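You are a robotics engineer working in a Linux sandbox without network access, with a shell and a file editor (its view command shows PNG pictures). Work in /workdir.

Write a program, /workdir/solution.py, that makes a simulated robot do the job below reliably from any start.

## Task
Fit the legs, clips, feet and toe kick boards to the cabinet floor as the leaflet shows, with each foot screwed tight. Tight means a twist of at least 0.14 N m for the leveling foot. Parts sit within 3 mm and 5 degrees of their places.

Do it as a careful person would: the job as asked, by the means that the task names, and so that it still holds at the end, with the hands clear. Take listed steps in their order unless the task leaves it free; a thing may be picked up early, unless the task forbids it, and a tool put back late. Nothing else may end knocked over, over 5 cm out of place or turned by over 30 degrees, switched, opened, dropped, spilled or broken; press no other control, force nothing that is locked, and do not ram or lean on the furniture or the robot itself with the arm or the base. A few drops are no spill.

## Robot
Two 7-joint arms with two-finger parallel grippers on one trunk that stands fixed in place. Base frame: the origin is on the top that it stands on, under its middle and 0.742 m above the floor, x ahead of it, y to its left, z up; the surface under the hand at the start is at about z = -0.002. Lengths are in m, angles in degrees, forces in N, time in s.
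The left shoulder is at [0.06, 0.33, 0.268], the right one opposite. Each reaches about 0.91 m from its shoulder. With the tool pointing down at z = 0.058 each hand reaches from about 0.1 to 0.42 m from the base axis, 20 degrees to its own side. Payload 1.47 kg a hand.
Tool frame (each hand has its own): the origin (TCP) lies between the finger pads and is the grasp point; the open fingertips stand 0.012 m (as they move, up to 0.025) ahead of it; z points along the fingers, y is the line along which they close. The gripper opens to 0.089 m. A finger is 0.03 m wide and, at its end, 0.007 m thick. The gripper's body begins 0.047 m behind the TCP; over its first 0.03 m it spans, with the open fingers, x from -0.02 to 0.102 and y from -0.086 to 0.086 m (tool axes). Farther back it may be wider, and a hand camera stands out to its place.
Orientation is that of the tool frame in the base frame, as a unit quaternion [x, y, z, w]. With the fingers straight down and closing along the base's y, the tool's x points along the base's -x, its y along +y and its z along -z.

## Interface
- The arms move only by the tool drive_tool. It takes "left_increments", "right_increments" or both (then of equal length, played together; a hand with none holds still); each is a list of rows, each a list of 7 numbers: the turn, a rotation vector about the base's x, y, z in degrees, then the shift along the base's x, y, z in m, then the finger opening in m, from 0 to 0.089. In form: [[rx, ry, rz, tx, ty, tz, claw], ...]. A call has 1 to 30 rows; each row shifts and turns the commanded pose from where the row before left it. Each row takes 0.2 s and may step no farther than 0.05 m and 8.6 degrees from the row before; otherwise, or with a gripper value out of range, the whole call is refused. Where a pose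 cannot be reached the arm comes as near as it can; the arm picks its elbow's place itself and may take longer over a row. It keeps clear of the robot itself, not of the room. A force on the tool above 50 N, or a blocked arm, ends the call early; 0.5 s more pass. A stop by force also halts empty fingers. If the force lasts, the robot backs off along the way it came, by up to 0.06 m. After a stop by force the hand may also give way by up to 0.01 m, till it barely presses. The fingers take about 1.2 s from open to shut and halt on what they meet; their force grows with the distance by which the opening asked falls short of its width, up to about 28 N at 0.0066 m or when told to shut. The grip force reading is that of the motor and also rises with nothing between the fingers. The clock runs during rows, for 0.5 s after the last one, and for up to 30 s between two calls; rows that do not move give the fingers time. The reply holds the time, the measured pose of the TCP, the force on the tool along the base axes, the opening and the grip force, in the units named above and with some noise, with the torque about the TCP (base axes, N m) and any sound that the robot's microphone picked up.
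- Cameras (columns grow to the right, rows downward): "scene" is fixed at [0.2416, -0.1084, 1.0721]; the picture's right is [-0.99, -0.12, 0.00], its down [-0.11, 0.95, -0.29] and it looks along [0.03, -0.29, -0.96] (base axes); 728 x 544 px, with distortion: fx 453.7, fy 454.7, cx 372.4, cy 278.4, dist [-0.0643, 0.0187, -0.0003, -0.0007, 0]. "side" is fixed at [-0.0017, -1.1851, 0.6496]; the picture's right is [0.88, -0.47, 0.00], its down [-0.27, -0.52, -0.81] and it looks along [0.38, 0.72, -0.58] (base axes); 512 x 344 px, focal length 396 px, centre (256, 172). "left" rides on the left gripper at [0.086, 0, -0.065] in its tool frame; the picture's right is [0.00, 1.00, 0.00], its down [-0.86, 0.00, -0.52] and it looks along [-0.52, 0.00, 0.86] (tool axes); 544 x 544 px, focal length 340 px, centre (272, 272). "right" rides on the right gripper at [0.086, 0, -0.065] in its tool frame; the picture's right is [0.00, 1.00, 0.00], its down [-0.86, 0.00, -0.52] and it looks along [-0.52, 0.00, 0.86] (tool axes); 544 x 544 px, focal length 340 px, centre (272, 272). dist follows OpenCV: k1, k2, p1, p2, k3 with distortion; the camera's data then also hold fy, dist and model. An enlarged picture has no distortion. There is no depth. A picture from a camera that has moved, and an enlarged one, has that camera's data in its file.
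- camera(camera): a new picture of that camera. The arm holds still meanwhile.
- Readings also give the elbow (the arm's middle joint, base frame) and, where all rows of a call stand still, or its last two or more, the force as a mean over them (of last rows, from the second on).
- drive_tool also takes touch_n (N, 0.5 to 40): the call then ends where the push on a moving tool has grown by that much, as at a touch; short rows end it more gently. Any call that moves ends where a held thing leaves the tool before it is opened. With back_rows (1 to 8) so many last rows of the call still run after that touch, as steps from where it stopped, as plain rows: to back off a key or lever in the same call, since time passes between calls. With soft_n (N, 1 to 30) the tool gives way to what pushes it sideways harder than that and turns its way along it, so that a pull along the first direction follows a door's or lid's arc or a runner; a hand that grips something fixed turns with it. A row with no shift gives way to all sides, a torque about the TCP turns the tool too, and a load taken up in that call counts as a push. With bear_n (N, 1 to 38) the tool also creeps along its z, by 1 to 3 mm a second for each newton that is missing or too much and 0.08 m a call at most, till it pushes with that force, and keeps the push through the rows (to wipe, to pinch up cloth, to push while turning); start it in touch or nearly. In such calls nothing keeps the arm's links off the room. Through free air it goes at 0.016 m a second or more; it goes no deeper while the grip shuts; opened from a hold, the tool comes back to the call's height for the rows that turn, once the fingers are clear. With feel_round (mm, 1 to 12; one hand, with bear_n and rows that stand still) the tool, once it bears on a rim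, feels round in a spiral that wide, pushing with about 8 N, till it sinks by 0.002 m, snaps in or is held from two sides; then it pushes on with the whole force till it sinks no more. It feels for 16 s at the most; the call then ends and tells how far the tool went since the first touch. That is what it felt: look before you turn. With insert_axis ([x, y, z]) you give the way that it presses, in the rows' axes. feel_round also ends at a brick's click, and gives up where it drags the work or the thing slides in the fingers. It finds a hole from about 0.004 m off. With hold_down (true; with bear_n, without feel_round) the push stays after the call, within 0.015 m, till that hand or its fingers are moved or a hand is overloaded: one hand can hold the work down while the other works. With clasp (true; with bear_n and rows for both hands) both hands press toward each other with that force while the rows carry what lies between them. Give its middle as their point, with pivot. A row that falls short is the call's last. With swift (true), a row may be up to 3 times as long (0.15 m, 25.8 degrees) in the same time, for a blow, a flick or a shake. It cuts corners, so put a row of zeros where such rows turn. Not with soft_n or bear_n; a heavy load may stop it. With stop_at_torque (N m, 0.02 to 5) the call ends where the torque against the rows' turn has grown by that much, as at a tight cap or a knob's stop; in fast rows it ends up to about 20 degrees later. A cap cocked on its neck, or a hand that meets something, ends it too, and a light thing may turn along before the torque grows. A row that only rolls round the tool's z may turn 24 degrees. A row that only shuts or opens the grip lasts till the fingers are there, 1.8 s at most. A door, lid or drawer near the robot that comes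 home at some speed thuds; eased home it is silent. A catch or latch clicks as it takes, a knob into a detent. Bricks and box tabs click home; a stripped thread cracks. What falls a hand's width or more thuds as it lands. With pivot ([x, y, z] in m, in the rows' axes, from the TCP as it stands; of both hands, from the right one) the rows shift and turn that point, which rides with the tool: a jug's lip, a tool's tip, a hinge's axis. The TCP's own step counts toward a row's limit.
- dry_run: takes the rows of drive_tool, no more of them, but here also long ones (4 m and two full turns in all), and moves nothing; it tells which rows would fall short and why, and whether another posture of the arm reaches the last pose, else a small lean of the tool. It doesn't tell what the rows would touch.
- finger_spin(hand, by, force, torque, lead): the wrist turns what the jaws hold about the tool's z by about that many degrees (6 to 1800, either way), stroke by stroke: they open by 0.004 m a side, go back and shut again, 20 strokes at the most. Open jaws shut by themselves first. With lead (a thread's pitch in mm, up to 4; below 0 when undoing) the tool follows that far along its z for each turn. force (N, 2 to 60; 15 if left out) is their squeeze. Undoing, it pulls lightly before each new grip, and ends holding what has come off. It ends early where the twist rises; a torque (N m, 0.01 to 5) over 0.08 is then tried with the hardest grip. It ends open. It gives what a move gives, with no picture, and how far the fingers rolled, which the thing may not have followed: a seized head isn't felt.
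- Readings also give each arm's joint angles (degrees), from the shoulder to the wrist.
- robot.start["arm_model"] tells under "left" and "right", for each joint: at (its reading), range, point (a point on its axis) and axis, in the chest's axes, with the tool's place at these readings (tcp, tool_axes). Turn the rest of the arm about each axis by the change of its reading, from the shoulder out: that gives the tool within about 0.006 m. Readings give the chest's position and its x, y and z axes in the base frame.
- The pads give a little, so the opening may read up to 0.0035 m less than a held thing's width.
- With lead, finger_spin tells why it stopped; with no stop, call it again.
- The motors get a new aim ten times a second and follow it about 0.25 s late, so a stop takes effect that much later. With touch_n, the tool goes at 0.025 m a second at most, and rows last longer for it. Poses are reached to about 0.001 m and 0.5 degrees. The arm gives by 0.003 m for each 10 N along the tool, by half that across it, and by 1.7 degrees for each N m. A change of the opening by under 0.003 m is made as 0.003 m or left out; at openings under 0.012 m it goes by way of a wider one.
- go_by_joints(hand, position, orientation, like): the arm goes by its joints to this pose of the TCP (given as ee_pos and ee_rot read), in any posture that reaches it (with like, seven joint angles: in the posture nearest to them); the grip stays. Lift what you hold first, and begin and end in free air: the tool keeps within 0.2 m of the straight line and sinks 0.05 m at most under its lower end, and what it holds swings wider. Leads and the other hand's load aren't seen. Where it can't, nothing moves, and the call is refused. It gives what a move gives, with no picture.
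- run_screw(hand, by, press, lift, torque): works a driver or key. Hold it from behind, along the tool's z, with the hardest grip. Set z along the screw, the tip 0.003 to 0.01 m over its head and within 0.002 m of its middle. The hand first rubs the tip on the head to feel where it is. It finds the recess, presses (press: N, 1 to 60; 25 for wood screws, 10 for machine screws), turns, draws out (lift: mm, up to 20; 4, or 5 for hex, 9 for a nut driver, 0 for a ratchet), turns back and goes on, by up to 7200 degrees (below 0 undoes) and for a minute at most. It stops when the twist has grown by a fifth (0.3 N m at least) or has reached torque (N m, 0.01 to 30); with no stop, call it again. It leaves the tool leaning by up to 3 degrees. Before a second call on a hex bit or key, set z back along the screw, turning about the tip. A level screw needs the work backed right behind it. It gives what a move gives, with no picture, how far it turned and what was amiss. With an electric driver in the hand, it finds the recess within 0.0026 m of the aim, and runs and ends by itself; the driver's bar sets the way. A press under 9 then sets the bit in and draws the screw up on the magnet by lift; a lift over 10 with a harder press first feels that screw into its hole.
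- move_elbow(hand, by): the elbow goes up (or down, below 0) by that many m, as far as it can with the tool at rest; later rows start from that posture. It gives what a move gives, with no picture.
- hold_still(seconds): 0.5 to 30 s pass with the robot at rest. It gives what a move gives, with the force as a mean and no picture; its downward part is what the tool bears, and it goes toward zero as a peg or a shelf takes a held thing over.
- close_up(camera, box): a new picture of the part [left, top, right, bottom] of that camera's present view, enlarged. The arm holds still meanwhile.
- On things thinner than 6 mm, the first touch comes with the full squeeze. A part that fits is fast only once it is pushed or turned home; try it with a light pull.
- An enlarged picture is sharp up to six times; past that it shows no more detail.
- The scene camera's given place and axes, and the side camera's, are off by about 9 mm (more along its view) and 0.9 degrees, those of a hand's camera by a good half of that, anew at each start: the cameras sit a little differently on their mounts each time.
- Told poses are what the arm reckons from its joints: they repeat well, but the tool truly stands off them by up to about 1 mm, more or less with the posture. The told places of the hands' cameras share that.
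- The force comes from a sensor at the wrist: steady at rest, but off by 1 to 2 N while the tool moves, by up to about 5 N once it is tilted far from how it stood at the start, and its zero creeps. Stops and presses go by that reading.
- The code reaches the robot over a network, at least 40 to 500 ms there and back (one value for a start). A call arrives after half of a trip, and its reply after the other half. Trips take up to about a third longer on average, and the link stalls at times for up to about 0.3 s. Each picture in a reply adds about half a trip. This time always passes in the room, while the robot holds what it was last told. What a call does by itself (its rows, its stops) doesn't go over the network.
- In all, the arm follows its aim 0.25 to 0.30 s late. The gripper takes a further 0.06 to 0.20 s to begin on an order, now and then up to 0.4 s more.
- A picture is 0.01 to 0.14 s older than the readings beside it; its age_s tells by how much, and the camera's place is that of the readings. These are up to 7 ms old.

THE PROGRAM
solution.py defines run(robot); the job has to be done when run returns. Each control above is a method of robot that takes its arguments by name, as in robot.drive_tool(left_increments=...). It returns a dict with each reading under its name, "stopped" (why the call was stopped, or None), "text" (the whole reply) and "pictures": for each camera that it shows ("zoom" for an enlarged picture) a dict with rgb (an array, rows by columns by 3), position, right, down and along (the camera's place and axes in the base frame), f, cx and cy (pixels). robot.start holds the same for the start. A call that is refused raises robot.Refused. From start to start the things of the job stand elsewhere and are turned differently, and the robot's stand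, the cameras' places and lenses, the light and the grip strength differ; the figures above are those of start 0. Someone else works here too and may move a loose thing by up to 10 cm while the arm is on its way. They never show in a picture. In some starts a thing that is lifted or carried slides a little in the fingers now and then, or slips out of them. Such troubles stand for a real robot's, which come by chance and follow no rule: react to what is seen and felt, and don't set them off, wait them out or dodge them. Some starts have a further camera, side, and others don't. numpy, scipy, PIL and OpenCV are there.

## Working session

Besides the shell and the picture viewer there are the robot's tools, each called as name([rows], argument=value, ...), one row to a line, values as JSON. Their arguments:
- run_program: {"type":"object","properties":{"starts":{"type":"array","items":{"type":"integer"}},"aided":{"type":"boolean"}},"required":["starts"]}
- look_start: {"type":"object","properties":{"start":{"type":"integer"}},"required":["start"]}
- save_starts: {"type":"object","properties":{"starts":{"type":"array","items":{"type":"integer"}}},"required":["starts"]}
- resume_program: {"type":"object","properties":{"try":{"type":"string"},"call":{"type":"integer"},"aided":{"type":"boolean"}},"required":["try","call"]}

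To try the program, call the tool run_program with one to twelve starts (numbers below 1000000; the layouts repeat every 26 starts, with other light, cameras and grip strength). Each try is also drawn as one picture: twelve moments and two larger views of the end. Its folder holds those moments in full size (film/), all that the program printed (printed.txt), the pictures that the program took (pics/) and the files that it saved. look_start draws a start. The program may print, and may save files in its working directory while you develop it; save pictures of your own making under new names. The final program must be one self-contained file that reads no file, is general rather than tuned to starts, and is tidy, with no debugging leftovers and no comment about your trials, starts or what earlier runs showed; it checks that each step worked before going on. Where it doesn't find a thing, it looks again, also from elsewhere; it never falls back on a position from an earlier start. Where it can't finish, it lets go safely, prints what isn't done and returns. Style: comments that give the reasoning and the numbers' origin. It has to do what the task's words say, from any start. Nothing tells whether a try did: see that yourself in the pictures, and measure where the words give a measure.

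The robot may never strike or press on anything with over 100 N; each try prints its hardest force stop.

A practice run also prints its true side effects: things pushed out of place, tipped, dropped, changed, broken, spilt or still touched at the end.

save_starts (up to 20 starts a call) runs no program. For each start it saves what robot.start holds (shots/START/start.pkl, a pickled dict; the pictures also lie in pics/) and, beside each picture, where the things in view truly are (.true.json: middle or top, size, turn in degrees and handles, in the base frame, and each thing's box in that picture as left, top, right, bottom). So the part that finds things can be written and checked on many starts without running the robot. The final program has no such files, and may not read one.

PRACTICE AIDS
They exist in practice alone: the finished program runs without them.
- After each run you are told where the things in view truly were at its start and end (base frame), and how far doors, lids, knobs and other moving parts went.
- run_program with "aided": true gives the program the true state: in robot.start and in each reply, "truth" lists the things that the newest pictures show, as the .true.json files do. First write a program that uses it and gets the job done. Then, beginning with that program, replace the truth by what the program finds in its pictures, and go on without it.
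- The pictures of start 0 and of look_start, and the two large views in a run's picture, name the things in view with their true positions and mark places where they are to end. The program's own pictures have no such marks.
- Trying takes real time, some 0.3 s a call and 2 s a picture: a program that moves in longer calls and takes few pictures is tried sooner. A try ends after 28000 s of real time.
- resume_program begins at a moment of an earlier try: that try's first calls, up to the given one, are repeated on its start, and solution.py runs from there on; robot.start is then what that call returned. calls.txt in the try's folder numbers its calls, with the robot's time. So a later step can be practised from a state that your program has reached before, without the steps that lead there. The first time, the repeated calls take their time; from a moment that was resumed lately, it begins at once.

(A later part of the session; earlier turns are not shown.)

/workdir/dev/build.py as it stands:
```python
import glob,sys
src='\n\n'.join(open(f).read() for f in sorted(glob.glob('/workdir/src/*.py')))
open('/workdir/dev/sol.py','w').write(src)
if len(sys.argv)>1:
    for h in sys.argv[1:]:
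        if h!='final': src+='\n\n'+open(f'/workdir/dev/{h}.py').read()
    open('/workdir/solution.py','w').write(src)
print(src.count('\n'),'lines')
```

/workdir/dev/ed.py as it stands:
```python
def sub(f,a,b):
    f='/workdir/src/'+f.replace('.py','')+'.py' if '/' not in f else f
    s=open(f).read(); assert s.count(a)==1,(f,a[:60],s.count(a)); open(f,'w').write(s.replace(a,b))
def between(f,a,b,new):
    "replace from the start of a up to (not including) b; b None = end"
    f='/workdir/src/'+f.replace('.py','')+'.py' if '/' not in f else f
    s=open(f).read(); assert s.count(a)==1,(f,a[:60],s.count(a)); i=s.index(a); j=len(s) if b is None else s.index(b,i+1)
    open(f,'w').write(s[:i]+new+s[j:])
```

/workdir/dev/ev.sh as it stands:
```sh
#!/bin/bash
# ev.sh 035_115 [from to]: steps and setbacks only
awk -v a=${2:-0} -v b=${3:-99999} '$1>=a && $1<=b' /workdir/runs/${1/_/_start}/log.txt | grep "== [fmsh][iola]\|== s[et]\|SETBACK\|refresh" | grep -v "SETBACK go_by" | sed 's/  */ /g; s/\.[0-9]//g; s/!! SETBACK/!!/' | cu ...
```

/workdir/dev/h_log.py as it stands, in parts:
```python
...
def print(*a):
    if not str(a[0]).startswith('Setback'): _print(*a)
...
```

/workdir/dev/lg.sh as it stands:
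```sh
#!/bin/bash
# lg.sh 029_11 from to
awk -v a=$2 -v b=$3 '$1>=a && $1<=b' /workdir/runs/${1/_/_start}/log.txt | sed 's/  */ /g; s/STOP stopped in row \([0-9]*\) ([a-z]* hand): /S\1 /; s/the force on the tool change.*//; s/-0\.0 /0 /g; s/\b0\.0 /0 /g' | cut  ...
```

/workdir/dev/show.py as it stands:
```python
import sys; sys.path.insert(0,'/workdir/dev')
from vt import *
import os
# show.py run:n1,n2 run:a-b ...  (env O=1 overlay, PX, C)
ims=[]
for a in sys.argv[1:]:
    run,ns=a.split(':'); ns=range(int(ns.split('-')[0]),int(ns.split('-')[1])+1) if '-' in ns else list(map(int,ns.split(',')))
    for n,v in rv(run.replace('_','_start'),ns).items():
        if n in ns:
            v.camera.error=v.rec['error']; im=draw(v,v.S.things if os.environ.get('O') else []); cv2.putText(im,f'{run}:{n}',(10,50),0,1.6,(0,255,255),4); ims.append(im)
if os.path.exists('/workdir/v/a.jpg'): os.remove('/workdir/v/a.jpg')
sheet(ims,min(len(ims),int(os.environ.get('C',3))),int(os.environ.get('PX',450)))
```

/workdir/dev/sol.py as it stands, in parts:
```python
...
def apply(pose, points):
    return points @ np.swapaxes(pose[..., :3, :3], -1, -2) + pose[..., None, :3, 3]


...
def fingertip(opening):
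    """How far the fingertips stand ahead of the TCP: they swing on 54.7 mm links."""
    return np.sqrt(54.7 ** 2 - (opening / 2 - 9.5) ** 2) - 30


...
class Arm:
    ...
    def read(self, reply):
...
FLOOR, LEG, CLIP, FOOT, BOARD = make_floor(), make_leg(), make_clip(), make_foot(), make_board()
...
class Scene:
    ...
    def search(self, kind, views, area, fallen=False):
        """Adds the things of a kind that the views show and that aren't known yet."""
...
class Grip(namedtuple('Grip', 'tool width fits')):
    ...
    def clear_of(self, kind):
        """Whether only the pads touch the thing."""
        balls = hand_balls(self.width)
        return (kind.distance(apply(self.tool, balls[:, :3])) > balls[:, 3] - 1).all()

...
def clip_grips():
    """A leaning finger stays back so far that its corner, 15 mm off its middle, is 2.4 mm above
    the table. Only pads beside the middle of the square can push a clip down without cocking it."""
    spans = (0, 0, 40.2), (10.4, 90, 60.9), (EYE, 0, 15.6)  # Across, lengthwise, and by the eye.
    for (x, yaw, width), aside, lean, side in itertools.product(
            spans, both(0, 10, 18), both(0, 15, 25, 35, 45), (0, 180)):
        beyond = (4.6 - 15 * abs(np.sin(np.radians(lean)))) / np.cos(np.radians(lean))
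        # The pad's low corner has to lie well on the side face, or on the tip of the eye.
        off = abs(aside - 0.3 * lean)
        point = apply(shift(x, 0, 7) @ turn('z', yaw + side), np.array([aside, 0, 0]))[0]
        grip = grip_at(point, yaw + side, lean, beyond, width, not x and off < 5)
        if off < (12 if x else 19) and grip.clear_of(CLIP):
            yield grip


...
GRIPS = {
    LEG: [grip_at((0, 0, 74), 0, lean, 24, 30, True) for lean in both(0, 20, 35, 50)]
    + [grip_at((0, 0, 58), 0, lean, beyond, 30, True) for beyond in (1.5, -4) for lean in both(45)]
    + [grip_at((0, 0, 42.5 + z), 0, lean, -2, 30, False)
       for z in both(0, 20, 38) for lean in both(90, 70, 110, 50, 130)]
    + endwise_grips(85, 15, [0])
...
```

```bash
cd /workdir && python3 - <<'E'
import sys; sys.path.insert(0,'/workdir/dev')
from vt import *
import re,collections
use=collections.defaultdict(list)
for f in sorted(glob.glob('/workdir/runs/0[34]*/log.txt')):
    if int(f.split('/')[3][:3])<36: continue
    L=open(f).read().split('\n')
    for i,l in enumerate(L):
        m=re.search(r'== (fit_part|move_aside) \w+ clip\[.* t(\d+)\.\d\] g(\d+)',l)
        if m:
            nxt=[x for x in L[i+1:i+16] if 'SETBACK' in x and ('slipped' in x or 'shut to' in x)]
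            use[int(m[3])].append('X' if nxt else '.')
for i,g in enumerate(GRIPS[CLIP]):
    if g.width in(15.6,60.9) and (g.width==15.6 or i in use) or i in use:
        t=g.tool; tip=fingertip(g.width); P=apply(t,np.array([[x,0,tip-b] for x in np.arange(-15,15.1,.5) for b in np.arange(0,30,.5)])); P=P[P[:,2]<14]
        ax=0 if g.width!=60.9 else 1; c=33 if g.width==15.6 else 0
        at=P[abs(P[:,ax]-c)<.5]
        print(i,g.width,'lean %.0f'%np.degrees(np.arcsin(t[ax,2])),'range',(P[:,ax].min()-c).round(1),(P[:,ax].max()-c).round(1),'depth at centre',(14-at[:,2].min()).round(1) if len(at) else None,''.join(use.get(i,[])))
E
```

```text
0 40.2 lean 0 range -15.0 15.0 depth at centre 11.6 X.........X......X...X..X.....X...........X..X................................................................................................X...............................
1 40.2 lean 0 range -15.0 15.0 depth at centre 11.6 ................
2 40.2 lean 15 range -17.4 14.7 depth at centre 7.8 XX.................
3 40.2 lean -15 range -14.7 17.4 depth at centre 7.8 ..........X....
4 40.2 lean -15 range -14.7 17.4 depth at centre 7.8 ...
7 40.2 lean -25 range -10.1 19.7 depth at centre 5.0 .
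8 40.2 lean -25 range -10.1 19.7 depth at centre 5.0 .
9 40.2 lean 25 range -19.7 10.1 depth at centre 5.0 .
10 40.2 lean 35 range -23.1 1.3 depth at centre 1.3 ...
11 40.2 lean -35 range -1.3 23.1 depth at centre 1.3 .X.
15 40.2 lean -45 range 5.3 27.9 depth at centre None .
19 40.2 lean 0 range -25.0 5.0 depth at centre 11.6 .
23 40.2 lean 15 range -27.4 4.7 depth at centre 5.1 .
24 40.2 lean 25 range -9.7 20.1 depth at centre 9.7 ......
25 40.2 lean -25 range -20.1 9.7 depth at centre 9.7 ...
31 40.2 lean -45 range -4.7 17.9 depth at centre 5.2 ..
66 60.9 lean -0 range -15.0 15.0 depth at centre 11.6 .X...
67 60.9 lean 0 range -15.0 15.0 depth at centre 11.6 .
70 60.9 lean -15 range -14.7 17.4 depth at centre 7.8 ...
72 60.9 lean 25 range -19.7 10.1 depth at centre 5.0 .
74 60.9 lean -25 range -10.1 19.7 depth at centre 5.0 ..
76 60.9 lean 35 range -23.1 1.3 depth at centre 1.3 X
83 60.9 lean -15 range -24.7 7.4 depth at centre 10.6 .
106 60.9 lean -25 range -28.1 1.7 depth at centre 4.8 X
112 15.6 lean -25 range -10.1 19.7 depth at centre 5.0 ..
113 15.6 lean -25 range -10.1 19.7 depth at centre 5.0 
114 15.6 lean -35 range -1.3 23.1 depth at centre 1.3 XXX
115 15.6 lean -35 range -1.3 23.1 depth at centre 1.3 
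116 15.6 lean 0 range -5.0 25.0 depth at centre 11.6 
117 15.6 lean 15 range -7.4 24.7 depth at centre 10.6 
118 15.6 lean 25 range -9.7 20.1 depth at centre 9.7 
119 15.6 lean -35 range -11.3 13.1 depth at centre 8.2 ...X
120 15.6 lean -45 range -4.7 17.9 depth at centre 5.2 
121 15.6 lean 0 range -5.0 25.0 depth at centre 11.6 
122 15.6 lean 15 range -7.4 24.7 depth at centre 10.6 
123 15.6 lean 25 range -9.7 20.1 depth at centre 9.7 
124 15.6 lean -35 range -11.3 13.1 depth at centre 8.2 
125 15.6 lean -45 range -4.7 17.9 depth at centre 5.2 
126 15.6 lean 25 range -1.7 28.1 depth at centre 4.8 
127 15.6 lean 35 range -5.1 19.3 depth at centre 7.9 
128 15.6 lean 45 range -9.9 12.7 depth at centre 10.5 
129 15.6 lean -45 range -12.7 9.9 depth at centre 10.5 
130 15.6 lean 25 range -1.7 28.1 depth at centre 4.8 
131 15.6 lean 35 range -5.1 19.3 depth at centre 7.9 
132 15.6 lean -45 range -12.7 9.9 depth at centre 10.5 
133 15.6 lean 45 range -9.9 12.7 depth at centre 10.5 
```

```bash
cd /workdir && cat > /tmp/e.py <<'E'
from ed import *
sub('70_grips',"        if off < (12 if x else 19) and grip.clear_of(CLIP):","        if off <= (10 if x else 18) and grip.clear_of(CLIP):")
sub('70_grips',"        # The pad's low corner has to lie well on the side face, or on the tip of the eye.\n","        # The pad's low corner has to lie well on the side face; on the round eye it has to reach\n        # 4 mm to both sides of the middle, or the eye is squeezed out.\n")
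E
PYTHONPATH=dev python3 /tmp/e.py && python3 dev/build.py h_log; ls runs/044_start260; du -sh runs; df -h /workdir | tail -1; dev/lg.sh 044_264 104 114 | cut -c1-150;  dev/lg.sh 044_264 158 166 | cut -c1-150; dev/lg.sh 044_268 558 566 | cut -c1-150; dev/lg.sh 044_266 186 214 | cut -c1-150
```

```text
2349 lines
calls.txt
film
film.png
log.txt
pics
printed.txt
solution.py
views.pkl
11G	runs
/dev/vda        252G   13G   69G  16% /
104 confirm leg True m0.49 step 0 0 0 0 0 -0.1 
105 r d10(0 0.3 0.1 -44.0) to5 [436.7 -203.7 66.9|69.3 t0.2] F 0 0.1 0.4 T0.01 w45.5 
106 r d1(0 0 0 0.0) [436.6 -203.6 67.0|69.3 t0.2] F -0.2 0 0.5 T0.00 w30.0 
107 r d8(0 0 0 140.0) [436.5 -203.6 207.4|69.3 t0.0] F -0.2 0.1 -0.4 T0.00 w30.0 
108 r go [388.0 -268.7 229.6|77.3 t0.5] F -0.1 0 -0.1 T0.01 w30.0 
109 r go [370.9 -455.2 230.9|86.6 t0.3] F 0 0.1 -0.2 T0.00 w30.0 
111 hold m0.46 slid 0.1 step -0.1 -0.1 0 0 
111 confirm cabinet floor True m0.73 step -1.0 -0.3 0 0 0 0.6 
112 r d20(0.9 0.3 0.2 -97.1) to5 [371.1 -455.1 132.4|87.6 t0.3] F -0.1 0.1 -0.2 T0.01 w30.0 
113 hold m0.67 slid 30.1 step 0.8 -0.3 26.8 8.6 
113 !! SETBACK a leg slid in the fingers
114 r d10(0 0 0 113.0) [370.7 -454.7 245.8|87.6 t0.3] F 0 0.1 -0.4 T0.00 w30.0 
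114 == set_down right [110.0 -522.6 -7.7|0 t0.0]
158 confirm leg True m0.49 step 0.1 -0.3 0 0 0 -0.2 
159 r d10(-0.4 -0.9 -1.9 -44.2) to5 [382.2 -54.1 66.4|85.5 t0.1] F -0.2 0.2 0.2 T0.01 w45.9 
160 r d1(0 0 0 0.0) [382.2 -54.1 66.4|85.4 t0.1] F -0.1 0.2 0.5 T0.02 w30.0 
161 r d8(0 0 0 140.0) [382.6 -54.1 206.6|85.4 t0.3] F -0.1 0 -0.2 T0.01 w30.0 
162 r go [266.5 -449.6 230.6|87.2 t0.4] F 0.1 0 -0.3 T0.01 w30.0 
164 hold m0.47 slid 0 step 0 0 0 0 
164 confirm cabinet floor True m0.73 step 0 0.4 0 0 0 0 
165 r d20(0.3 -0.3 -0.1 -97.0) to5 [266.9 -449.9 133.2|87.7 t0.2] F 0 -0.2 0 T0.01 w30.0 
166 hold m0.64 slid 29.5 step 0.2 0 28.2 4.1 
166 !! SETBACK a leg slid in the fingers
558 r d5(-0.1 0.9 0.3 -21.6) to5 [264.2 -132.1 154.9|102.1 t1.2] F -0.4 -0.1 0.3 T0.01 w43.6 
559 r d18(0.4 -0.2 -0.4 -17.7) to8 [264.5 -131.4 141.9|102.6 t1.5] F -0.5 -0.1 1.2 T0.01 w43.6 S18 
560 r d1(0 0 0 0.0) [264.5 -131.4 141.8|102.6 t1.4] F -0.4 0.2 1.0 T0.01 w59.6 
561 r d6(0 0 0 129.5) [264.0 -132.3 271.2|102.6 t1.4] F -0.1 0.2 0.7 T0.00 w59.2 
562 confirm cabinet floor True m0.75 step -0.1 0.2 0 0 0 0 
562 confirm foot True m0.51 step 0.3 0 12.2 0 0 0 
562 == finish right foot[264.1 -132.2 92.8|102.5 t0.0] g0 [90.0 52.3 86.0|0 t0.0]
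563 r go [263.7 -132.4 280.9|-167.5 t0.1] F -0.6 0.1 0.6 T0.00 w59.6 
565 confirm cabinet floor True m0.79 step -0.1 -0.2 0 0 0 0.1 
565 confirm foot False m0.42 step 0 0 0 0 0 0 
565 !! SETBACK a foot is not where it was
566 r go [230.2 -132.3 324.5|-179.9 t0.3] F -0.3 0.3 0.6 T0.00 w59.6 
186 r go [99.7 -114.2 150.4|142.2 t3.7] F -0.3 0.1 -0.2 T-0.01 w15.8 
187 r go [84.2 -51.3 203.0|-177.2 t22.3] F 0 0.6 -0.4 T-0.06 w15.8 
189 == move_aside right leg[204.1 -45.2 6.3|81.4 t90.0] g12 [137.5 -42.5 6.3|0 t90.0]
190 r d1(0 0 0 0.0) [84.5 -51.6 202.9|-177.3 t22.1] F -0.1 0.5 -0.2 T-0.05 w46.1 
191 r go [54.5 -190.7 173.8|77.2 t21.3] F -0.1 -0.2 -0.4 T-0.03 w46.1 
192 r go [161.6 -47.3 172.9|2.9 t0.1] F -0.1 0.1 -0.2 T-0.03 w46.1 
194 confirm leg True m0.58 step -0.2 -0.2 0 0 0 0 
195 r d24(-0.1 -0.1 0 -118.1) to5 [161.6 -47.3 55.2|3.0 t0.1] F -0.3 0.2 -0.1 T-0.01 w46.1 
196 confirm leg True m0.59 step 0.4 -0.1 0 0 0 -0.1 
197 r d6(-0.2 0.2 -0.3 -22.4) to5 [161.7 -47.3 33.0|3.0 t0.1] F -0.3 0.3 -0.1 T-0.02 w46.1 
198 r d1(0 0 0 0.0) [161.7 -47.4 33.1|3.0 t0.1] F -0.3 0.3 -0.1 T-0.01 w29.9 
199 r d8(0 0 0 140.0) [161.4 -48.5 172.9|3.0 t0.1] F -0.5 0.1 -0.6 T-0.02 w29.9 
200 r go [179.8 -42.6 181.0|179.8 t0.0] F -0.3 0.3 -0.6 T-0.02 w29.9 
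202 hold m0.52 slid 0 step 0 0 0 0 
202 == set_down right [137.5 -42.5 6.3|0 t90.0]
203 r go [179.8 -42.6 181.0|179.8 t0.0] F -0.3 0.2 -0.6 T-0.02 w29.9 
205 r d29(0.2 0.2 0.1 -140.2) to4 [180.0 -42.6 41.4|-179.7 t0.1] F -0.4 0 -0.6 T-0.01 w29.9 
206 r d16(-0.3 0 0.1 -23.6) to2.5 [180.1 -42.5 33.0|-179.7 t0.1] F -0.3 0.2 -0.4 T-0.02 w29.9 S8 
207 r d1(0 0 0 0.0) [180.1 -42.4 33.0|-179.7 t0.1] F -0.3 0.3 -0.2 T-0.02 w46.1 
208 r d6(-0.3 -0.1 -0.1 147.8) [179.8 -43.0 181.1|179.8 t0.4] F -0.3 0.2 0.1 T-0.02 w46.1 
208 == fit_part right leg[137.5 -42.5 6.3|116.6 t90.0] g8 [90.0 52.3 21.0|0 t0.0]
209 r go [211.3 -42.1 163.2|-179.8 t45.0] F -0.5 -0.4 -0.5 T-0.06 w46.1 
211 confirm leg True m0.68 step 0.3 0.5 0 0 0 0.3 
212 r d22(0.3 0.8 0.8 -105.5) to5 [211.8 -42.4 56.6|-179.9 t45.0] F -0.4 -0.2 -0.3 T-0.04 w46.1 
213 confirm leg False m0.21 step 0 0 0 0 0 0 
213 !! SETBACK a leg is not where it was
214 r d9(0 0 0 106.7) [211.5 -42.6 163.9|-179.9 t44.9] F -0.4 -0.4 -0.5 T-0.07 w46.1 
```

```bash
cd /workdir && dev/lg.sh 044_264 114 122 | cut -c1-150; O=1 PX=400 C=4 python3 dev/show.py 044_264:111,113,164,166 044_268:562,565 044_266:211,213
```

```text
114 r d10(0 0 0 113.0) [370.7 -454.7 245.8|87.6 t0.3] F 0 0.1 -0.4 T0.00 w30.0 
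114 == set_down right [110.0 -522.6 -7.7|0 t0.0]
115 r go [117.7 -522.2 241.3|-0.2 t8.6] F 0.1 -0.2 -0.2 T0.01 w30.0 
117 r d29(0 -0.1 -0.5 -140.6) to4 [118.3 -522.7 102.3|0 t8.6] F 0 -0.1 -0.1 T0.00 w30.0 
118 r d17(0 -0.2 -0.3 -24.3) to2.5 [118.2 -523.6 94.6|0 t8.6] F -0.2 0.1 0.5 T0.01 w30.0 S7 
119 r d1(0 0 0 0.0) [118.3 -523.6 94.6|0 t8.6] F 0 0 0.4 T0.01 w45.9 
120 r d6(0 -0.2 0.6 146.4) [118.1 -521.8 240.9|0.1 t8.6] F -0.3 -0.2 0.2 T0.01 w45.9 
121 r go [371.4 -310.0 290.6|90.0 t20.0] F 0.2 -0.3 0.4 T-0.01 w45.9 
```

View /workdir/v/a.jpg

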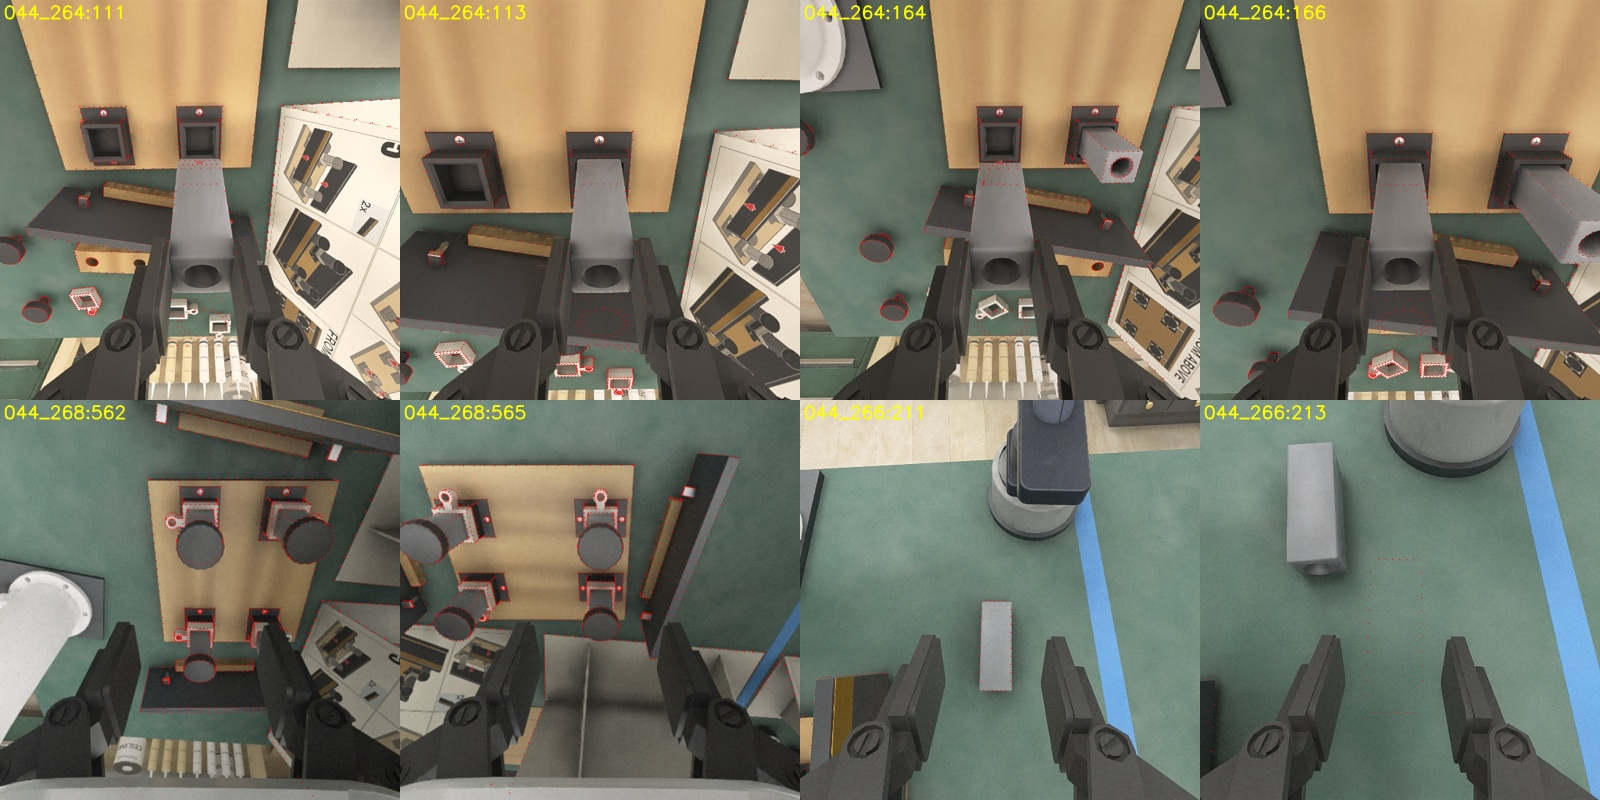

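run_program(starts=[269,270,271,272,273,274,275,276,277,278], aided=false)

```text
start 269: the program ran to its end; ended at 1578 s after 764 calls; force stops 0; side effects: none; picture: runs/045_start269/film.png
truly, at the start (base frame, m): cabinet floor middle [0.327, 0.033, 0.013], turned -89.0 degrees; cabinet leg middle [0.093, -0.027, 0.036], turned -45.0 degrees; toe kick clip middle [0.115, -0.218, 0.0], turned -63.0 degrees; cabinet leg middle [0.202, 0.351, 0.036], turned 89.0 degrees; toe kick clip middle [0.365, -0.418, 0.0], turned 90.0 degrees; cabinet leg middle [0.323, 0.476, 0.036], turned -90.0 degrees; toe kick clip middle [0.323, -0.324, 0.0], turned 97.0 degrees; cabinet leg middle [0.133, 0.185, 0.036], turned -6.0 degrees; toe kick clip middle [0.202, -0.398, 0.0], turned 119.0 degrees; toe kick board middle [0.342, 0.257, 0.043], turned 178.0 degrees; toe kick board middle [0.329, -0.164, 0.043], turned 3.0 degrees; leveling foot middle [0.127, -0.103, 0.011], turned 0.0 degrees; leveling foot middle [0.448, -0.419, 0.011], turned -50.0 degrees; leveling foot middle [0.382, -0.26, 0.016], turned -89.0 degrees; leveling foot middle [0.447, -0.196, 0.015], turned -176.0 degrees; leaflet middle [0.606, -0.208, 0.126], turned -85.0 degrees
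truly, at the end (base frame, m): cabinet floor middle [0.329, 0.032, 0.013], turned -89.0 degrees; cabinet leg middle [0.383, -0.057, 0.057], turned -90.0 degrees; toe kick clip middle [0.264, 0.12, 0.04], turned -90.0 degrees; cabinet leg middle [0.275, 0.12, 0.057], turned -180.0 degrees; toe kick clip middle [0.394, -0.057, 0.04], turned 90.0 degrees; cabinet leg middle [0.279, -0.06, 0.057], turned 0.0 degrees; toe kick clip middle [0.389, 0.123, 0.04], turned 90.0 degrees; cabinet leg middle [0.379, 0.123, 0.057], turned -90.0 degrees; toe kick clip middle [0.269, -0.06, 0.04], turned -90.0 degrees; toe kick board middle [0.423, 0.034, 0.056], turned 92.0 degrees; toe kick board middle [0.236, 0.029, 0.056], turned -89.0 degrees; leveling foot middle [0.379, 0.123, 0.096], turned 87.0 degrees; leveling foot middle [0.279, -0.06, 0.096], turned -41.0 degrees; leveling foot middle [0.383, -0.057, 0.096], turned 11.0 degrees; leveling foot middle [0.275, 0.12, 0.096], turned 178.0 degrees; short brown tile middle [0.217, 0.696, -0.002], turned -92.0 degrees
All parts are fitted.

start 270: the program ran to its end; ended at 1485 s after 636 calls; force stops 0; side effects: none; picture: runs/045_start270/film.png
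truly, at the start (base frame, m): cabinet floor middle [0.286, -0.208, 0.01], turned 86.0 degrees; cabinet leg middle [0.116, -0.167, 0.033], turned 54.0 degrees; toe kick clip middle [0.159, -0.547, -0.002], turned -89.0 degrees; cabinet leg middle [0.386, 0.096, 0.033], turned 121.0 degrees; toe kick clip middle [0.097, -0.438, -0.002], turned 37.0 degrees; cabinet leg middle [0.449, 0.05, 0.033], turned 26.0 degrees; toe kick clip middle [0.318, -0.664, -0.002], turned -38.0 degrees; cabinet leg middle [0.275, 0.167, 0.033], turned 28.0 degrees; toe kick clip middle [0.355, -0.583, -0.002], turned 93.0 degrees; toe kick board middle [0.215, 0.003, 0.041], turned 175.0 degrees; toe kick board middle [0.309, -0.408, 0.041], turned -11.0 degrees; leveling foot middle [-0.001, -0.528, 0.008], turned 89.0 degrees; leveling foot middle [0.248, -0.595, 0.008], turned 8.0 degrees; leveling foot middle [0.186, -0.672, 0.008], turned 147.0 degrees; leveling foot middle [0.398, -0.498, 0.013], turned -93.0 degrees; leaflet middle [0.586, -0.024, 0.123], turned 85.0 degrees
truly, at the end (base frame, m): cabinet floor middle [0.288, -0.207, 0.01], turned 86.0 degrees; cabinet leg middle [0.23, -0.293, 0.054], turned -5.0 degrees; toe kick clip middle [0.219, -0.292, 0.037], turned -95.0 degrees; cabinet leg middle [0.346, -0.122, 0.054], turned 85.0 degrees; toe kick clip middle [0.232, -0.113, 0.037], turned -95.0 degrees; cabinet leg middle [0.242, -0.114, 0.054], turned -5.0 degrees; toe kick clip middle [0.344, -0.302, 0.037], turned 86.0 degrees; cabinet leg middle [0.334, -0.301, 0.054], turned 86.0 degrees; toe kick clip middle [0.357, -0.122, 0.037], turned 86.0 degrees; toe kick board middle [0.194, -0.202, 0.054], turned -94.0 degrees; toe kick board middle [0.381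, -0.215, 0.054], turned 86.0 degrees; leveling foot middle [0.334, -0.301, 0.093], turned -99.0 degrees; leveling foot middle [0.242, -0.114, 0.093], turned 172.0 degrees; leveling foot middle [0.23, -0.293, 0.093], turned 132.0 degrees; leveling foot middle [0.346, -0.122, 0.093], turned 138.0 degrees
All parts are fitted.

start 271: the program ran to its end; ended at 1254 s after 621 calls; force stops 0; side effects: none; picture: runs/045_start271/film.png
truly, at the start (base frame, m): cabinet floor middle [0.313, -0.028, 0.01], turned -81.0 degrees; cabinet leg middle [0.073, 0.059, 0.033], turned -161.0 degrees; toe kick clip middle [0.147, -0.419, -0.003], turned -46.0 degrees; cabinet leg middle [0.192, 0.234, 0.033], turned 36.0 degrees; toe kick clip middle [0.131, -0.498, -0.003], turned -83.0 degrees; cabinet leg middle [0.288, 0.409, 0.033], turned -116.0 degrees; toe kick clip middle [0.41, -0.476, -0.003], turned -64.0 degrees; cabinet leg middle [0.326, 0.25, 0.033], turned 170.0 degrees; toe kick clip middle [0.454, -0.391, -0.003], turned -8.0 degrees; toe kick board middle [0.295, 0.148, 0.04], turned -179.0 degrees; toe kick board middle [0.353, -0.219, 0.04], turned 5.0 degrees; leveling foot middle [0.312, -0.435, 0.008], turned 9.0 degrees; leveling foot middle [0.153, -0.183, 0.008], turned 3.0 degrees; leveling foot middle [0.289, -0.508, 0.008], turned 120.0 degrees; leveling foot middle [0.373, -0.362, 0.005], turned -67.0 degrees; leaflet middle [0.566, 0.196, 0.123], turned 95.0 degrees
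truly, at the end (base frame, m): cabinet floor middle [0.315, -0.027, 0.01], turned -81.0 degrees; cabinet leg middle [0.277, -0.124, 0.054], turned -82.0 degrees; toe kick clip middle [0.239, 0.052, 0.036], turned -82.0 degrees; cabinet leg middle [0.38, -0.108, 0.054], turned -81.0 degrees; toe kick clip middle [0.267, -0.126, 0.036], turned -82.0 degrees; cabinet leg middle [0.353, 0.069, 0.054], turned -81.0 degrees; toe kick clip middle [0.391, -0.107, 0.037], turned 99.0 degrees; cabinet leg middle [0.25, 0.054, 0.054], turned -172.0 degrees; toe kick clip middle [0.363, 0.071, 0.037], turned 99.0 degrees; toe kick board middle [0.409, -0.013, 0.053], turned 99.0 degrees; toe kick board middle [0.223, -0.042, 0.053], turned -81.0 degrees; leveling foot middle [0.353, 0.069, 0.093], turned -76.0 degrees; leveling foot middle [0.38, -0.108, 0.093], turned 172.0 degrees; leveling foot middle [0.277, -0.124, 0.093], turned 109.0 degrees; leveling foot middle [0.25, 0.054, 0.093], turned 21.0 degrees; short brown tile middle [0.159, 0.617, -0.005], turned -88.0 degrees
All parts are fitted.

start 272: the program ran to its end; ended at 1170 s after 583 calls; force stops 0; side effects: none; picture: runs/045_start272/film.png
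truly, at the start (base frame, m): cabinet floor middle [0.342, -0.355, 0.012], turned -83.0 degrees; cabinet leg middle [0.147, -0.269, 0.035], turned -149.0 degrees; toe kick clip middle [0.115, -0.593, -0.001], turned 12.0 degrees; cabinet leg middle [0.301, 0.075, 0.035], turned -73.0 degrees; toe kick clip middle [0.347, -0.772, -0.001], turned -12.0 degrees; cabinet leg middle [0.231, -0.043, 0.035], turned -93.0 degrees; toe kick clip middle [0.407, -0.718, -0.001], turned 7.0 degrees; cabinet leg middle [0.08, -0.141, 0.035], turned -155.0 degrees; toe kick clip middle [0.483, -0.695, -0.001], turned -10.0 degrees; toe kick board middle [0.288, -0.15, 0.042], turned 180.0 degrees; toe kick board middle [0.346, -0.53, 0.042], turned 9.0 degrees; leveling foot middle [0.179, -0.451, 0.01], turned -44.0 degrees; leveling foot middle [0.475, -0.788, 0.01], turned 90.0 degrees; leveling foot middle [0.139, -0.814, 0.01], turned 34.0 degrees; leveling foot middle [0.264, -0.768, 0.01], turned 29.0 degrees; leaflet middle [0.568, -0.106, 0.125], turned 96.0 degrees
truly, at the end (base frame, m): cabinet floor middle [0.343, -0.355, 0.012], turned -82.0 degrees; cabinet leg middle [0.383, -0.258, 0.056], turned -83.0 degrees; toe kick clip middle [0.293, -0.452, 0.038], turned -83.0 degrees; cabinet leg middle [0.303, -0.451, 0.056], turned 7.0 degrees; toe kick clip middle [0.417, -0.435, 0.038], turned 98.0 degrees; cabinet leg middle [0.407, -0.437, 0.056], turned -82.0 degrees; toe kick clip middle [0.269, -0.273, 0.038], turned -84.0 degrees; cabinet leg middle [0.28, -0.272, 0.056], turned 96.0 degrees; toe kick clip middle [0.394, -0.257, 0.039], turned 97.0 degrees; toe kick board middle [0.249, -0.366, 0.055], turned -82.0 degrees; toe kick board middle [0.438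, -0.341, 0.055], turned 98.0 degrees; leveling foot middle [0.407, -0.437, 0.095], turned -131.0 degrees; leveling foot middle [0.383, -0.258, 0.095], turned 168.0 degrees; leveling foot middle [0.28, -0.272, 0.095], turned 36.0 degrees; leveling foot middle [0.303, -0.451, 0.095], turned -150.0 degrees
All parts are fitted.

start 273: the program ran to its end; ended at 1442 s after 814 calls; force stops 0; side effects: kick foot1 on the floor; picture: runs/045_start273/film.png
truly, at the start (base frame, m): cabinet floor middle [0.359, -0.171, 0.018], turned -84.0 degrees; cabinet leg middle [0.298, 0.096, 0.041], turned -12.0 degrees; toe kick clip middle [0.225, -0.676, 0.005], turned -22.0 degrees; cabinet leg middle [0.433, 0.06, 0.041], turned 44.0 degrees; toe kick clip middle [0.1, -0.568, 0.005], turned 86.0 degrees; cabinet leg middle [0.308, 0.157, 0.041], turned -43.0 degrees; toe kick clip middle [0.398, -0.569, 0.005], turned -87.0 degrees; cabinet leg middle [0.411, 0.119, 0.041], turned -126.0 degrees; toe kick clip middle [0.492, -0.585, 0.005], turned 15.0 degrees; toe kick board middle [0.093, 0.142, 0.043], turned -180.0 degrees; toe kick board middle [0.304, -0.388, 0.048], turned 8.0 degrees; leveling foot middle [0.493, -0.665, 0.016], turned -104.0 degrees; leveling foot middle [0.263, -0.45, 0.02], turned -169.0 degrees; leveling foot middle [0.291, -0.6, 0.016], turned 16.0 degrees; leveling foot middle [0.172, -0.499, 0.013], turned -5.0 degrees; leaflet middle [0.575, 0.026, 0.131], turned 97.0 degrees
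truly, at the end (base frame, m): cabinet floor middle [0.36, -0.171, 0.018], turned -84.0 degrees; cabinet leg middle [0.42, -0.256, 0.062], turned 4.0 degrees; toe kick clip middle [0.431, -0.255, 0.044], turned 93.0 degrees; cabinet leg middle [0.402, -0.077, 0.062], turned 4.0 degrees; toe kick clip middle [0.306, -0.267, 0.044], turned -86.0 degrees; cabinet leg middle [0.317, -0.266, 0.062], turned 4.0 degrees; toe kick clip middle [0.412, -0.076, 0.044], turned 94.0 degrees; cabinet leg middle [0.299, -0.087, 0.062], turned 96.0 degrees; toe kick clip middle [0.289, -0.088, 0.044], turned -84.0 degrees; toe kick board middle [0.093, 0.142, 0.043], turned -180.0 degrees; toe kick board middle [0.304, -0.388, 0.048], turned 8.0 degrees; leveling foot middle [0.317, -0.266, 0.101], turned -150.0 degrees; leveling foot middle [-1.252, 0.049, -0.72], turned -7.0 degrees; leveling foot middle [0.42, -0.256, 0.101], turned -1.0 degrees; leveling foot middle [0.402, -0.077, 0.101], turned -176.0 degrees
Not fitted: foot (1 of them), board (2 of them).

start 274: the program ran to its end; ended at 1418 s after 665 calls; force stops 0; side effects: none; picture: runs/045_start274/film.png
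truly, at the start (base frame, m): cabinet floor middle [0.352, -0.035, 0.011], turned -88.0 degrees; cabinet leg middle [0.049, 0.124, 0.034], turned 10.0 degrees; toe kick clip middle [0.131, -0.418, -0.002], turned -78.0 degrees; cabinet leg middle [0.344, 0.304, 0.034], turned 158.0 degrees; toe kick clip middle [0.317, -0.422, -0.002], turned 81.0 degrees; cabinet leg middle [0.411, 0.332, 0.034], turned 21.0 degrees; toe kick clip middle [0.251, -0.504, -0.002], turned 158.0 degrees; cabinet leg middle [0.127, 0.164, 0.034], turned 86.0 degrees; toe kick clip middle [0.441, -0.516, -0.002], turned 159.0 degrees; toe kick board middle [0.33, 0.14, 0.041], turned -174.0 degrees; toe kick board middle [0.274, -0.218, 0.041], turned 4.0 degrees; leveling foot middle [0.131, -0.153, 0.009], turned -48.0 degrees; leveling foot middle [0.287, -0.322, 0.014], turned -92.0 degrees; leveling foot middle [0.385, -0.285, 0.006], turned 70.0 degrees; leveling foot middle [0.408, -0.435, 0.009], turned -63.0 degrees; foot holder middle [0.323, -0.323, 0.004], turned -92.0 degrees
truly, at the end (base frame, m): cabinet floor middle [0.352, -0.035, 0.011], turned -88.0 degrees; cabinet leg middle [0.304, -0.127, 0.055], turned 91.0 degrees; toe kick clip middle [0.286, 0.052, 0.037], turned 91.0 degrees; cabinet leg middle [0.408, -0.123, 0.055], turned -178.0 degrees; toe kick clip middle [0.293, -0.127, 0.038], turned -89.0 degrees; cabinet leg middle [0.296, 0.053, 0.055], turned -89.0 degrees; toe kick clip middle [0.418, -0.122, 0.038], turned 92.0 degrees; cabinet leg middle [0.4, 0.057, 0.055], turned -89.0 degrees; toe kick clip middle [0.411, 0.057, 0.038], turned 91.0 degrees; toe kick board middle [0.447, -0.031, 0.054], turned 93.0 degrees; toe kick board middle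 [0.258, -0.038, 0.054], turned -87.0 degrees; leveling foot middle [0.408, -0.123, 0.094], turned -4.0 degrees; leveling foot middle [0.4, 0.057, 0.094], turned -87.0 degrees; leveling foot middle [0.296, 0.053, 0.094], turned 178.0 degrees; leveling foot middle [0.304, -0.127, 0.094], turned -71.0 degrees; short brown tile middle [0.243, 0.607, -0.004], turned -86.0 degrees
All parts are fitted.

start 275: the program ran to its end; ended at 1761 s after 845 calls; force stops 0; side effects: none; picture: runs/045_start275/film.png
truly, at the start (base frame, m): cabinet floor middle [0.288, -0.338, 0.017], turned -8.0 degrees; cabinet leg middle [0.07, -0.164, 0.04], turned -49.0 degrees; toe kick clip middle [0.116, -0.702, 0.005], turned -34.0 degrees; cabinet leg middle [0.32, -0.04, 0.04], turned 83.0 degrees; toe kick clip middle [0.37, -0.841, 0.005], turned -22.0 degrees; cabinet leg middle [0.313, 0.083, 0.04], turned 94.0 degrees; toe kick clip middle [0.395, -0.753, 0.005], turned 2.0 degrees; cabinet leg middle [0.374, -0.072, 0.04], turned -170.0 degrees; toe kick clip middle [0.058, -0.781, 0.005], turned -107.0 degrees; toe kick board middle [0.243, -0.046, 0.043], turned 84.0 degrees; toe kick board middle [0.233, -0.503, 0.043], turned 173.0 degrees; leveling foot middle [0.01, -0.529, 0.015], turned -167.0 degrees; leveling foot middle [0.256, -0.822, 0.015], turned 48.0 degrees; leveling foot middle [0.336, -0.643, 0.02], turned -90.0 degrees; leveling foot middle [0.408, -0.643, 0.02], turned -90.0 degrees; board stand middle [0.332, -0.154, 0.006], turned -4.0 degrees
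truly, at the end (base frame, m): cabinet floor middle [0.309, -0.348, 0.017], turned -8.0 degrees; cabinet leg middle [0.228, -0.284, 0.061], turned -10.0 degrees; toe kick clip middle [0.389, -0.423, 0.044], turned -10.0 degrees; cabinet leg middle [0.406, -0.31, 0.061], turned -100.0 degrees; toe kick clip middle [0.408, -0.3, 0.044], turned 170.0 degrees; cabinet leg middle [0.391, -0.413, 0.061], turned -100.0 degrees; toe kick clip middle [0.211, -0.397, 0.044], turned -10.0 degrees; cabinet leg middle [0.213, -0.387, 0.061], turned -99.0 degrees; toe kick clip middle [0.23, -0.273, 0.044], turned 170.0 degrees; toe kick board middle [0.323, -0.256, 0.061], turned 171.0 degrees; toe kick board middle [0.293, -0.441, 0.061], turned -9.0 degrees; leveling foot middle [0.228, -0.284, 0.1], turned 179.0 degrees; leveling foot middle [0.391, -0.413, 0.1], turned 124.0 degrees; leveling foot middle [0.213, -0.387, 0.1], turned 90.0 degrees; leveling foot middle [0.406, -0.31, 0.101], turned -88.0 degrees; foot holder middle [0.3, -0.643, 0.011], turned -90.0 degrees
All parts are fitted.

start 276: the program ran to its end; ended at 1401 s after 608 calls; force stops 0; side effects: none; picture: runs/045_start276/film.png
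truly, at the start (base frame, m): cabinet floor middle [0.298, -0.001, 0.014], turned -93.0 degrees; cabinet leg middle [0.27, 0.265, 0.037], turned -164.0 degrees; toe kick clip middle [0.093, -0.423, 0.002], turned -84.0 degrees; cabinet leg middle [0.279, 0.41, 0.037], turned 17.0 degrees; toe kick clip middle [0.24, -0.346, 0.002], turned 91.0 degrees; cabinet leg middle [0.126, 0.25, 0.037], turned 102.0 degrees; toe kick clip middle [0.231, -0.44, 0.002], turned 159.0 degrees; cabinet leg middle [0.373, 0.295, 0.037], turned 25.0 degrees; toe kick clip middle [0.351, -0.373, 0.002], turned 34.0 degrees; toe kick board middle [0.331, 0.184, 0.045], turned -178.0 degrees; toe kick board middle [0.094, 0.044, 0.04], turned -93.0 degrees; leveling foot middle [0.081, -0.227, 0.012], turned 115.0 degrees; leveling foot middle [0.388, -0.458, 0.012], turned -8.0 degrees; leveling foot middle [0.33, -0.283, 0.017], turned -96.0 degrees; leveling foot middle [0.402, -0.29, 0.017], turned -96.0 degrees; leaflet middle [0.549, -0.279, 0.127], turned -93.0 degrees
truly, at the end (base frame, m): cabinet floor middle [0.298, -0.001, 0.014], turned -93.0 degrees; cabinet leg middle [0.345, -0.094, 0.058], turned 177.0 degrees; toe kick clip middle [0.24, 0.092, 0.041], turned -94.0 degrees; cabinet leg middle [0.251, 0.092, 0.058], turned 86.0 degrees; toe kick clip middle [0.23, -0.087, 0.041], turned -94.0 degrees; cabinet leg middle [0.241, -0.088, 0.058], turned -4.0 degrees; toe kick clip middle [0.356, -0.095, 0.041], turned 87.0 degrees; cabinet leg middle [0.355, 0.086, 0.058], turned -5.0 degrees; toe kick clip middle [0.365, 0.085, 0.041], turned 85.0 degrees; toe kick board middle [0.204, 0.006, 0.058], turned -93.0 degrees; toe kick board middle [0.392, -0.006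, 0.058], turned 87.0 degrees; leveling foot middle [0.345, -0.094, 0.097], turned -133.0 degrees; leveling foot middle [0.355, 0.086, 0.097], turned 88.0 degrees; leveling foot middle [0.241, -0.088, 0.097], turned 91.0 degrees; leveling foot middle [0.251, 0.092, 0.097], turned -92.0 degrees; short brown tile middle [0.244, 0.681, 0.0], turned -97.0 degrees
All parts are fitted.

start 277: the program ran to its end; ended at 1303 s after 668 calls; force stops 0; side effects: none; picture: runs/045_start277/film.png
truly, at the start (base frame, m): cabinet floor middle [0.297, -0.338, 0.018], turned -5.0 degrees; cabinet leg middle [0.216, -0.046, 0.041], turned 12.0 degrees; toe kick clip middle [0.446, -0.765, 0.006], turned -12.0 degrees; cabinet leg middle [0.198, -0.16, 0.041], turned -104.0 degrees; toe kick clip middle [0.276, -0.78, 0.006], turned 81.0 degrees; cabinet leg middle [0.318, -0.027, 0.041], turned -140.0 degrees; toe kick clip middle [0.368, -0.716, 0.006], turned 7.0 degrees; cabinet leg middle [0.415, -0.063, 0.041], turned -74.0 degrees; toe kick clip middle [0.294, -0.703, 0.006], turned 174.0 degrees; toe kick board middle [0.294, 0.096, 0.044], turned -26.0 degrees; toe kick board middle [0.318, -0.538, 0.049], turned -4.0 degrees; leveling foot middle [0.159, -0.726, 0.016], turned 16.0 degrees; leveling foot middle [0.074, -0.657, 0.016], turned -131.0 degrees; leveling foot middle [0.439, -0.653, 0.013], turned 74.0 degrees; leveling foot middle [0.057, -0.462, 0.016], turned -170.0 degrees; leaflet middle [0.559, -0.106, 0.131], turned 93.0 degrees
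truly, at the end (base frame, m): cabinet floor middle [0.311, -0.338, 0.018], turned -5.0 degrees; cabinet leg middle [0.396, -0.397, 0.062], turned 174.0 degrees; toe kick clip middle [0.407, -0.284, 0.045], turned 174.0 degrees; cabinet leg middle [0.226, -0.278, 0.062], turned 174.0 degrees; toe kick clip middle [0.395, -0.408, 0.045], turned -6.0 degrees; cabinet leg middle [0.217, -0.381, 0.062], turned -96.0 degrees; toe kick clip middle [0.227, -0.267, 0.045], turned 174.0 degrees; cabinet leg middle [0.406, -0.294, 0.062], turned -6.0 degrees; toe kick clip middle [0.216, -0.391, 0.045], turned -6.0 degrees; toe kick board middle [0.319, -0.245, 0.062], turned 175.0 degrees; toe kick board middle [0.303, -0.431, 0.062], turned -5.0 degrees; leveling foot middle [0.406, -0.294, 0.101], turned -84.0 degrees; leveling foot middle [0.217, -0.381, 0.101], turned -142.0 degrees; leveling foot middle [0.226, -0.278, 0.101], turned -6.0 degrees; leveling foot middle [0.396, -0.397, 0.101], turned -1.0 degrees
All parts are fitted.

start 278: the program ran to its end; ended at 1351 s after 673 calls; force stops 0; side effects: none; picture: runs/045_start278/film.png
truly, at the start (base frame, m): cabinet floor middle [0.302, 0.002, 0.01], turned -83.0 degrees; cabinet leg middle [0.172, 0.347, 0.033], turned -51.0 degrees; toe kick clip middle [0.274, -0.447, -0.002], turned 17.0 degrees; cabinet leg middle [0.31, 0.321, 0.033], turned 92.0 degrees; toe kick clip middle [0.337, -0.395, -0.002], turned 5.0 degrees; cabinet leg middle [0.414, 0.275, 0.033], turned 96.0 degrees; toe kick clip middle [0.398, -0.476, -0.002], turned 159.0 degrees; cabinet leg middle [0.21, 0.294, 0.033], turned 81.0 degrees; toe kick clip middle [0.147, -0.439, -0.002], turned -111.0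 degrees; toe kick board middle [0.278, 0.194, 0.041], turned -172.0 degrees; toe kick board middle [0.363, -0.181, 0.041], turned 11.0 degrees; leveling foot middle [0.197, -0.326, 0.008], turned -16.0 degrees; leveling foot middle [0.425, -0.264, 0.005], turned -2.0 degrees; leveling foot middle [0.139, -0.105, 0.008], turned -114.0 degrees; leveling foot middle [0.463, -0.388, 0.008], turned -36.0 degrees; foot holder middle [0.378, -0.31, 0.004], turned -81.0 degrees
truly, at the end (base frame, m): cabinet floor middle [0.302, 0.002, 0.01], turned -83.0 degrees; cabinet leg middle [0.364, -0.081, 0.054], turned -174.0 degrees; toe kick clip middle [0.375, -0.08, 0.037], turned 96.0 degrees; cabinet leg middle [0.24, 0.086, 0.054], turned -174.0 degrees; toe kick clip middle [0.23, 0.084, 0.037], turned -84.0 degrees; cabinet leg middle [0.261, -0.093, 0.054], turned 96.0 degrees; toe kick clip middle [0.354, 0.099, 0.037], turned 95.0 degrees; cabinet leg middle [0.344, 0.098, 0.054], turned -175.0 degrees; toe kick clip middle [0.251, -0.094, 0.037], turned -84.0 degrees; toe kick board middle [0.209, -0.008, 0.054], turned -83.0 degrees; toe kick board middle [0.396, 0.014, 0.054], turned 97.0 degrees; leveling foot middle [0.261, -0.093, 0.093], turned 77.0 degrees; leveling foot middle [0.24, 0.086, 0.093], turned -87.0 degrees; leveling foot middle [0.364, -0.081, 0.093], turned -68.0 degrees; leveling foot middle [0.344, 0.098, 0.093], turned 155.0 degrees; short brown tile middle [0.166, 0.648, -0.004], turned -88.0 degrees
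All parts are fitted.
```

```bash
cd /workdir; for s in 269 270 271 272 273 274 275 276 277 278; do echo "-- $s"; dev/ev.sh 045_$s | grep -A1 '!!' | grep -v '^--' | head -12; done; dev/ev.sh 045_273 | grep -B3 -m3 '!!'
```

```text
-- 269
128 !! the left arm has no clear way
141 refresh 4 views; gone new
288 !! no clip can be found and reached
300 refresh 4 views; gone new
351 !! no clip can be found and reached
363 refresh 4 views; gone new clip[125 -213 -5|-152 t0]
-- 270
260 !! a clip slipped out of the fingers
274 refresh 4 views; gone new clip[176 -548 -8|-178 t0]
-- 271
-- 272
-- 273
458 !! a foot slipped out of the fingers
471 refresh 4 views; gone new
559 !! a foot is not where it was
571 refresh 4 views; gone foot[297 -87 83|95 t0] new
655 !! no foot can be found and reached
671 refresh 4 views; gone new
732 !! no foot can be found and reached
746 refresh 4 views; gone new
812 !! no foot can be found and reached
-- 274
257 !! a clip slipped out of the fingers
270 refresh 4 views; gone new clip[79 -453 -8|-18 t0]
-- 275
651 !! a cabinet floor is not where it was
651 == set_down right [290 -825 -1|0 t0]
680 !! it is not clear how the board lies in the fingers
680 == set_down right [290 -825 -1|0 t0]
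701 !! a board is not where it was
713 refresh 4 views; gone new
745 !! it is not clear how the board lies in the fingers
745 == set_down right [295 76 -1|135 t0]
774 !! it is not clear how the board lies in the fingers
774 == set_down right [295 76 -1|135 t0]
-- 276
-- 277
-- 278
101 !! a leg slipped out of the fingers
116 refresh 4 views; gone new leg[411 269 -9|7 t0]
255 !! a clip slipped out of the fingers
269 refresh 4 views; gone new clip[329 -378 -9|-81 t0]
400 == set_in right [401 -77 84|-174 t0]
405 == finish right foot[401 -76 93|95 t0] g0 [90 -52 86|0 t0]
449 == move_aside right foot[265 -467 19|104 t90] g23 [126 -121 1|0 t51]
458 !! a foot slipped out of the fingers
--
537 refresh 4 views; gone new
552 refresh 4 views; gone new foot[299 -85 83|95 t0]S
552 == finish right foot[299 -85 83|95 t0] g0 [90 52 86|0 t0]
559 !! a foot is not where it was
--
621 refresh 19 views; gone new
637 refresh 4 views; gone new
655 refresh 4 views; gone new
655 !! no foot can be found and reached
```

```bash
cd /workdir && dev/lg.sh 045_273 449 460 | cut -c1-150; O=1 PX=400 C=4 python3 dev/show.py 045_273:450-471
```

```text
449 confirm cabinet floor True m0.76 step 0.4 -0.3 0 0 0 0.1 
449 confirm foot True m0.56 step -0.3 0.1 -12.5 0 0 0 
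449 == move_aside right foot[265.2 -467.3 19.9|104.4 t90.0] g23 [126.4 -121.2 1.8|0 t51.0]
450 r go [261.0 -445.9 179.0|-79.0 t0.2] F 0.4 -0.3 -0.5 T0.01 w59.6 
452 confirm foot True m0.46 step 0.1 -0.5 0 0 0 -0.2 
453 r d22(-0.3 0.2 -0.3 -106.0) to5 [260.8 -446.1 72.9|-78.9 t0.1] F 0.1 -0.4 -0.5 T0.00 w59.6 
454 confirm foot True m0.46 step -0.4 0.8 0 0 0 -1.0 
455 r d8(-1.3 0.4 0.7 -34.2) to5 [262.0 -445.0 39.1|-80.6 t0.4] F 0.1 -0.5 -0.4 T0.00 w59.6 
456 r d1(0 0 0 0.0) [262.0 -445.0 39.2|-80.6 t0.4] F -0.1 -0.5 -0.1 T0.01 w43.7 
457 r d8(0 0 0 140.0) [261.0 -444.6 179.2|-80.5 t0.4] F 0 -0.4 -1.0 T0.00 w43.2 
458 r go [143.5 -126.6 176.9|172.8 t37.9] F 0.2 -0.8 -0.6 T0.08 w12.4 STOP stopped (right hand): the held thing left the tool; the comm hear
458 !! SETBACK a foot slipped out of the fingers
459 r d1(0 0 0 0.0) [143.4 -126.6 176.9|172.8 t37.9] F 0.2 -0.6 -0.8 T0.05 w28.1 heard: thud
460 r go [109.8 -128.0 328.2|179.9 t0.2] F 0 -0.5 -0.6 T-0.01 w28.1 
```

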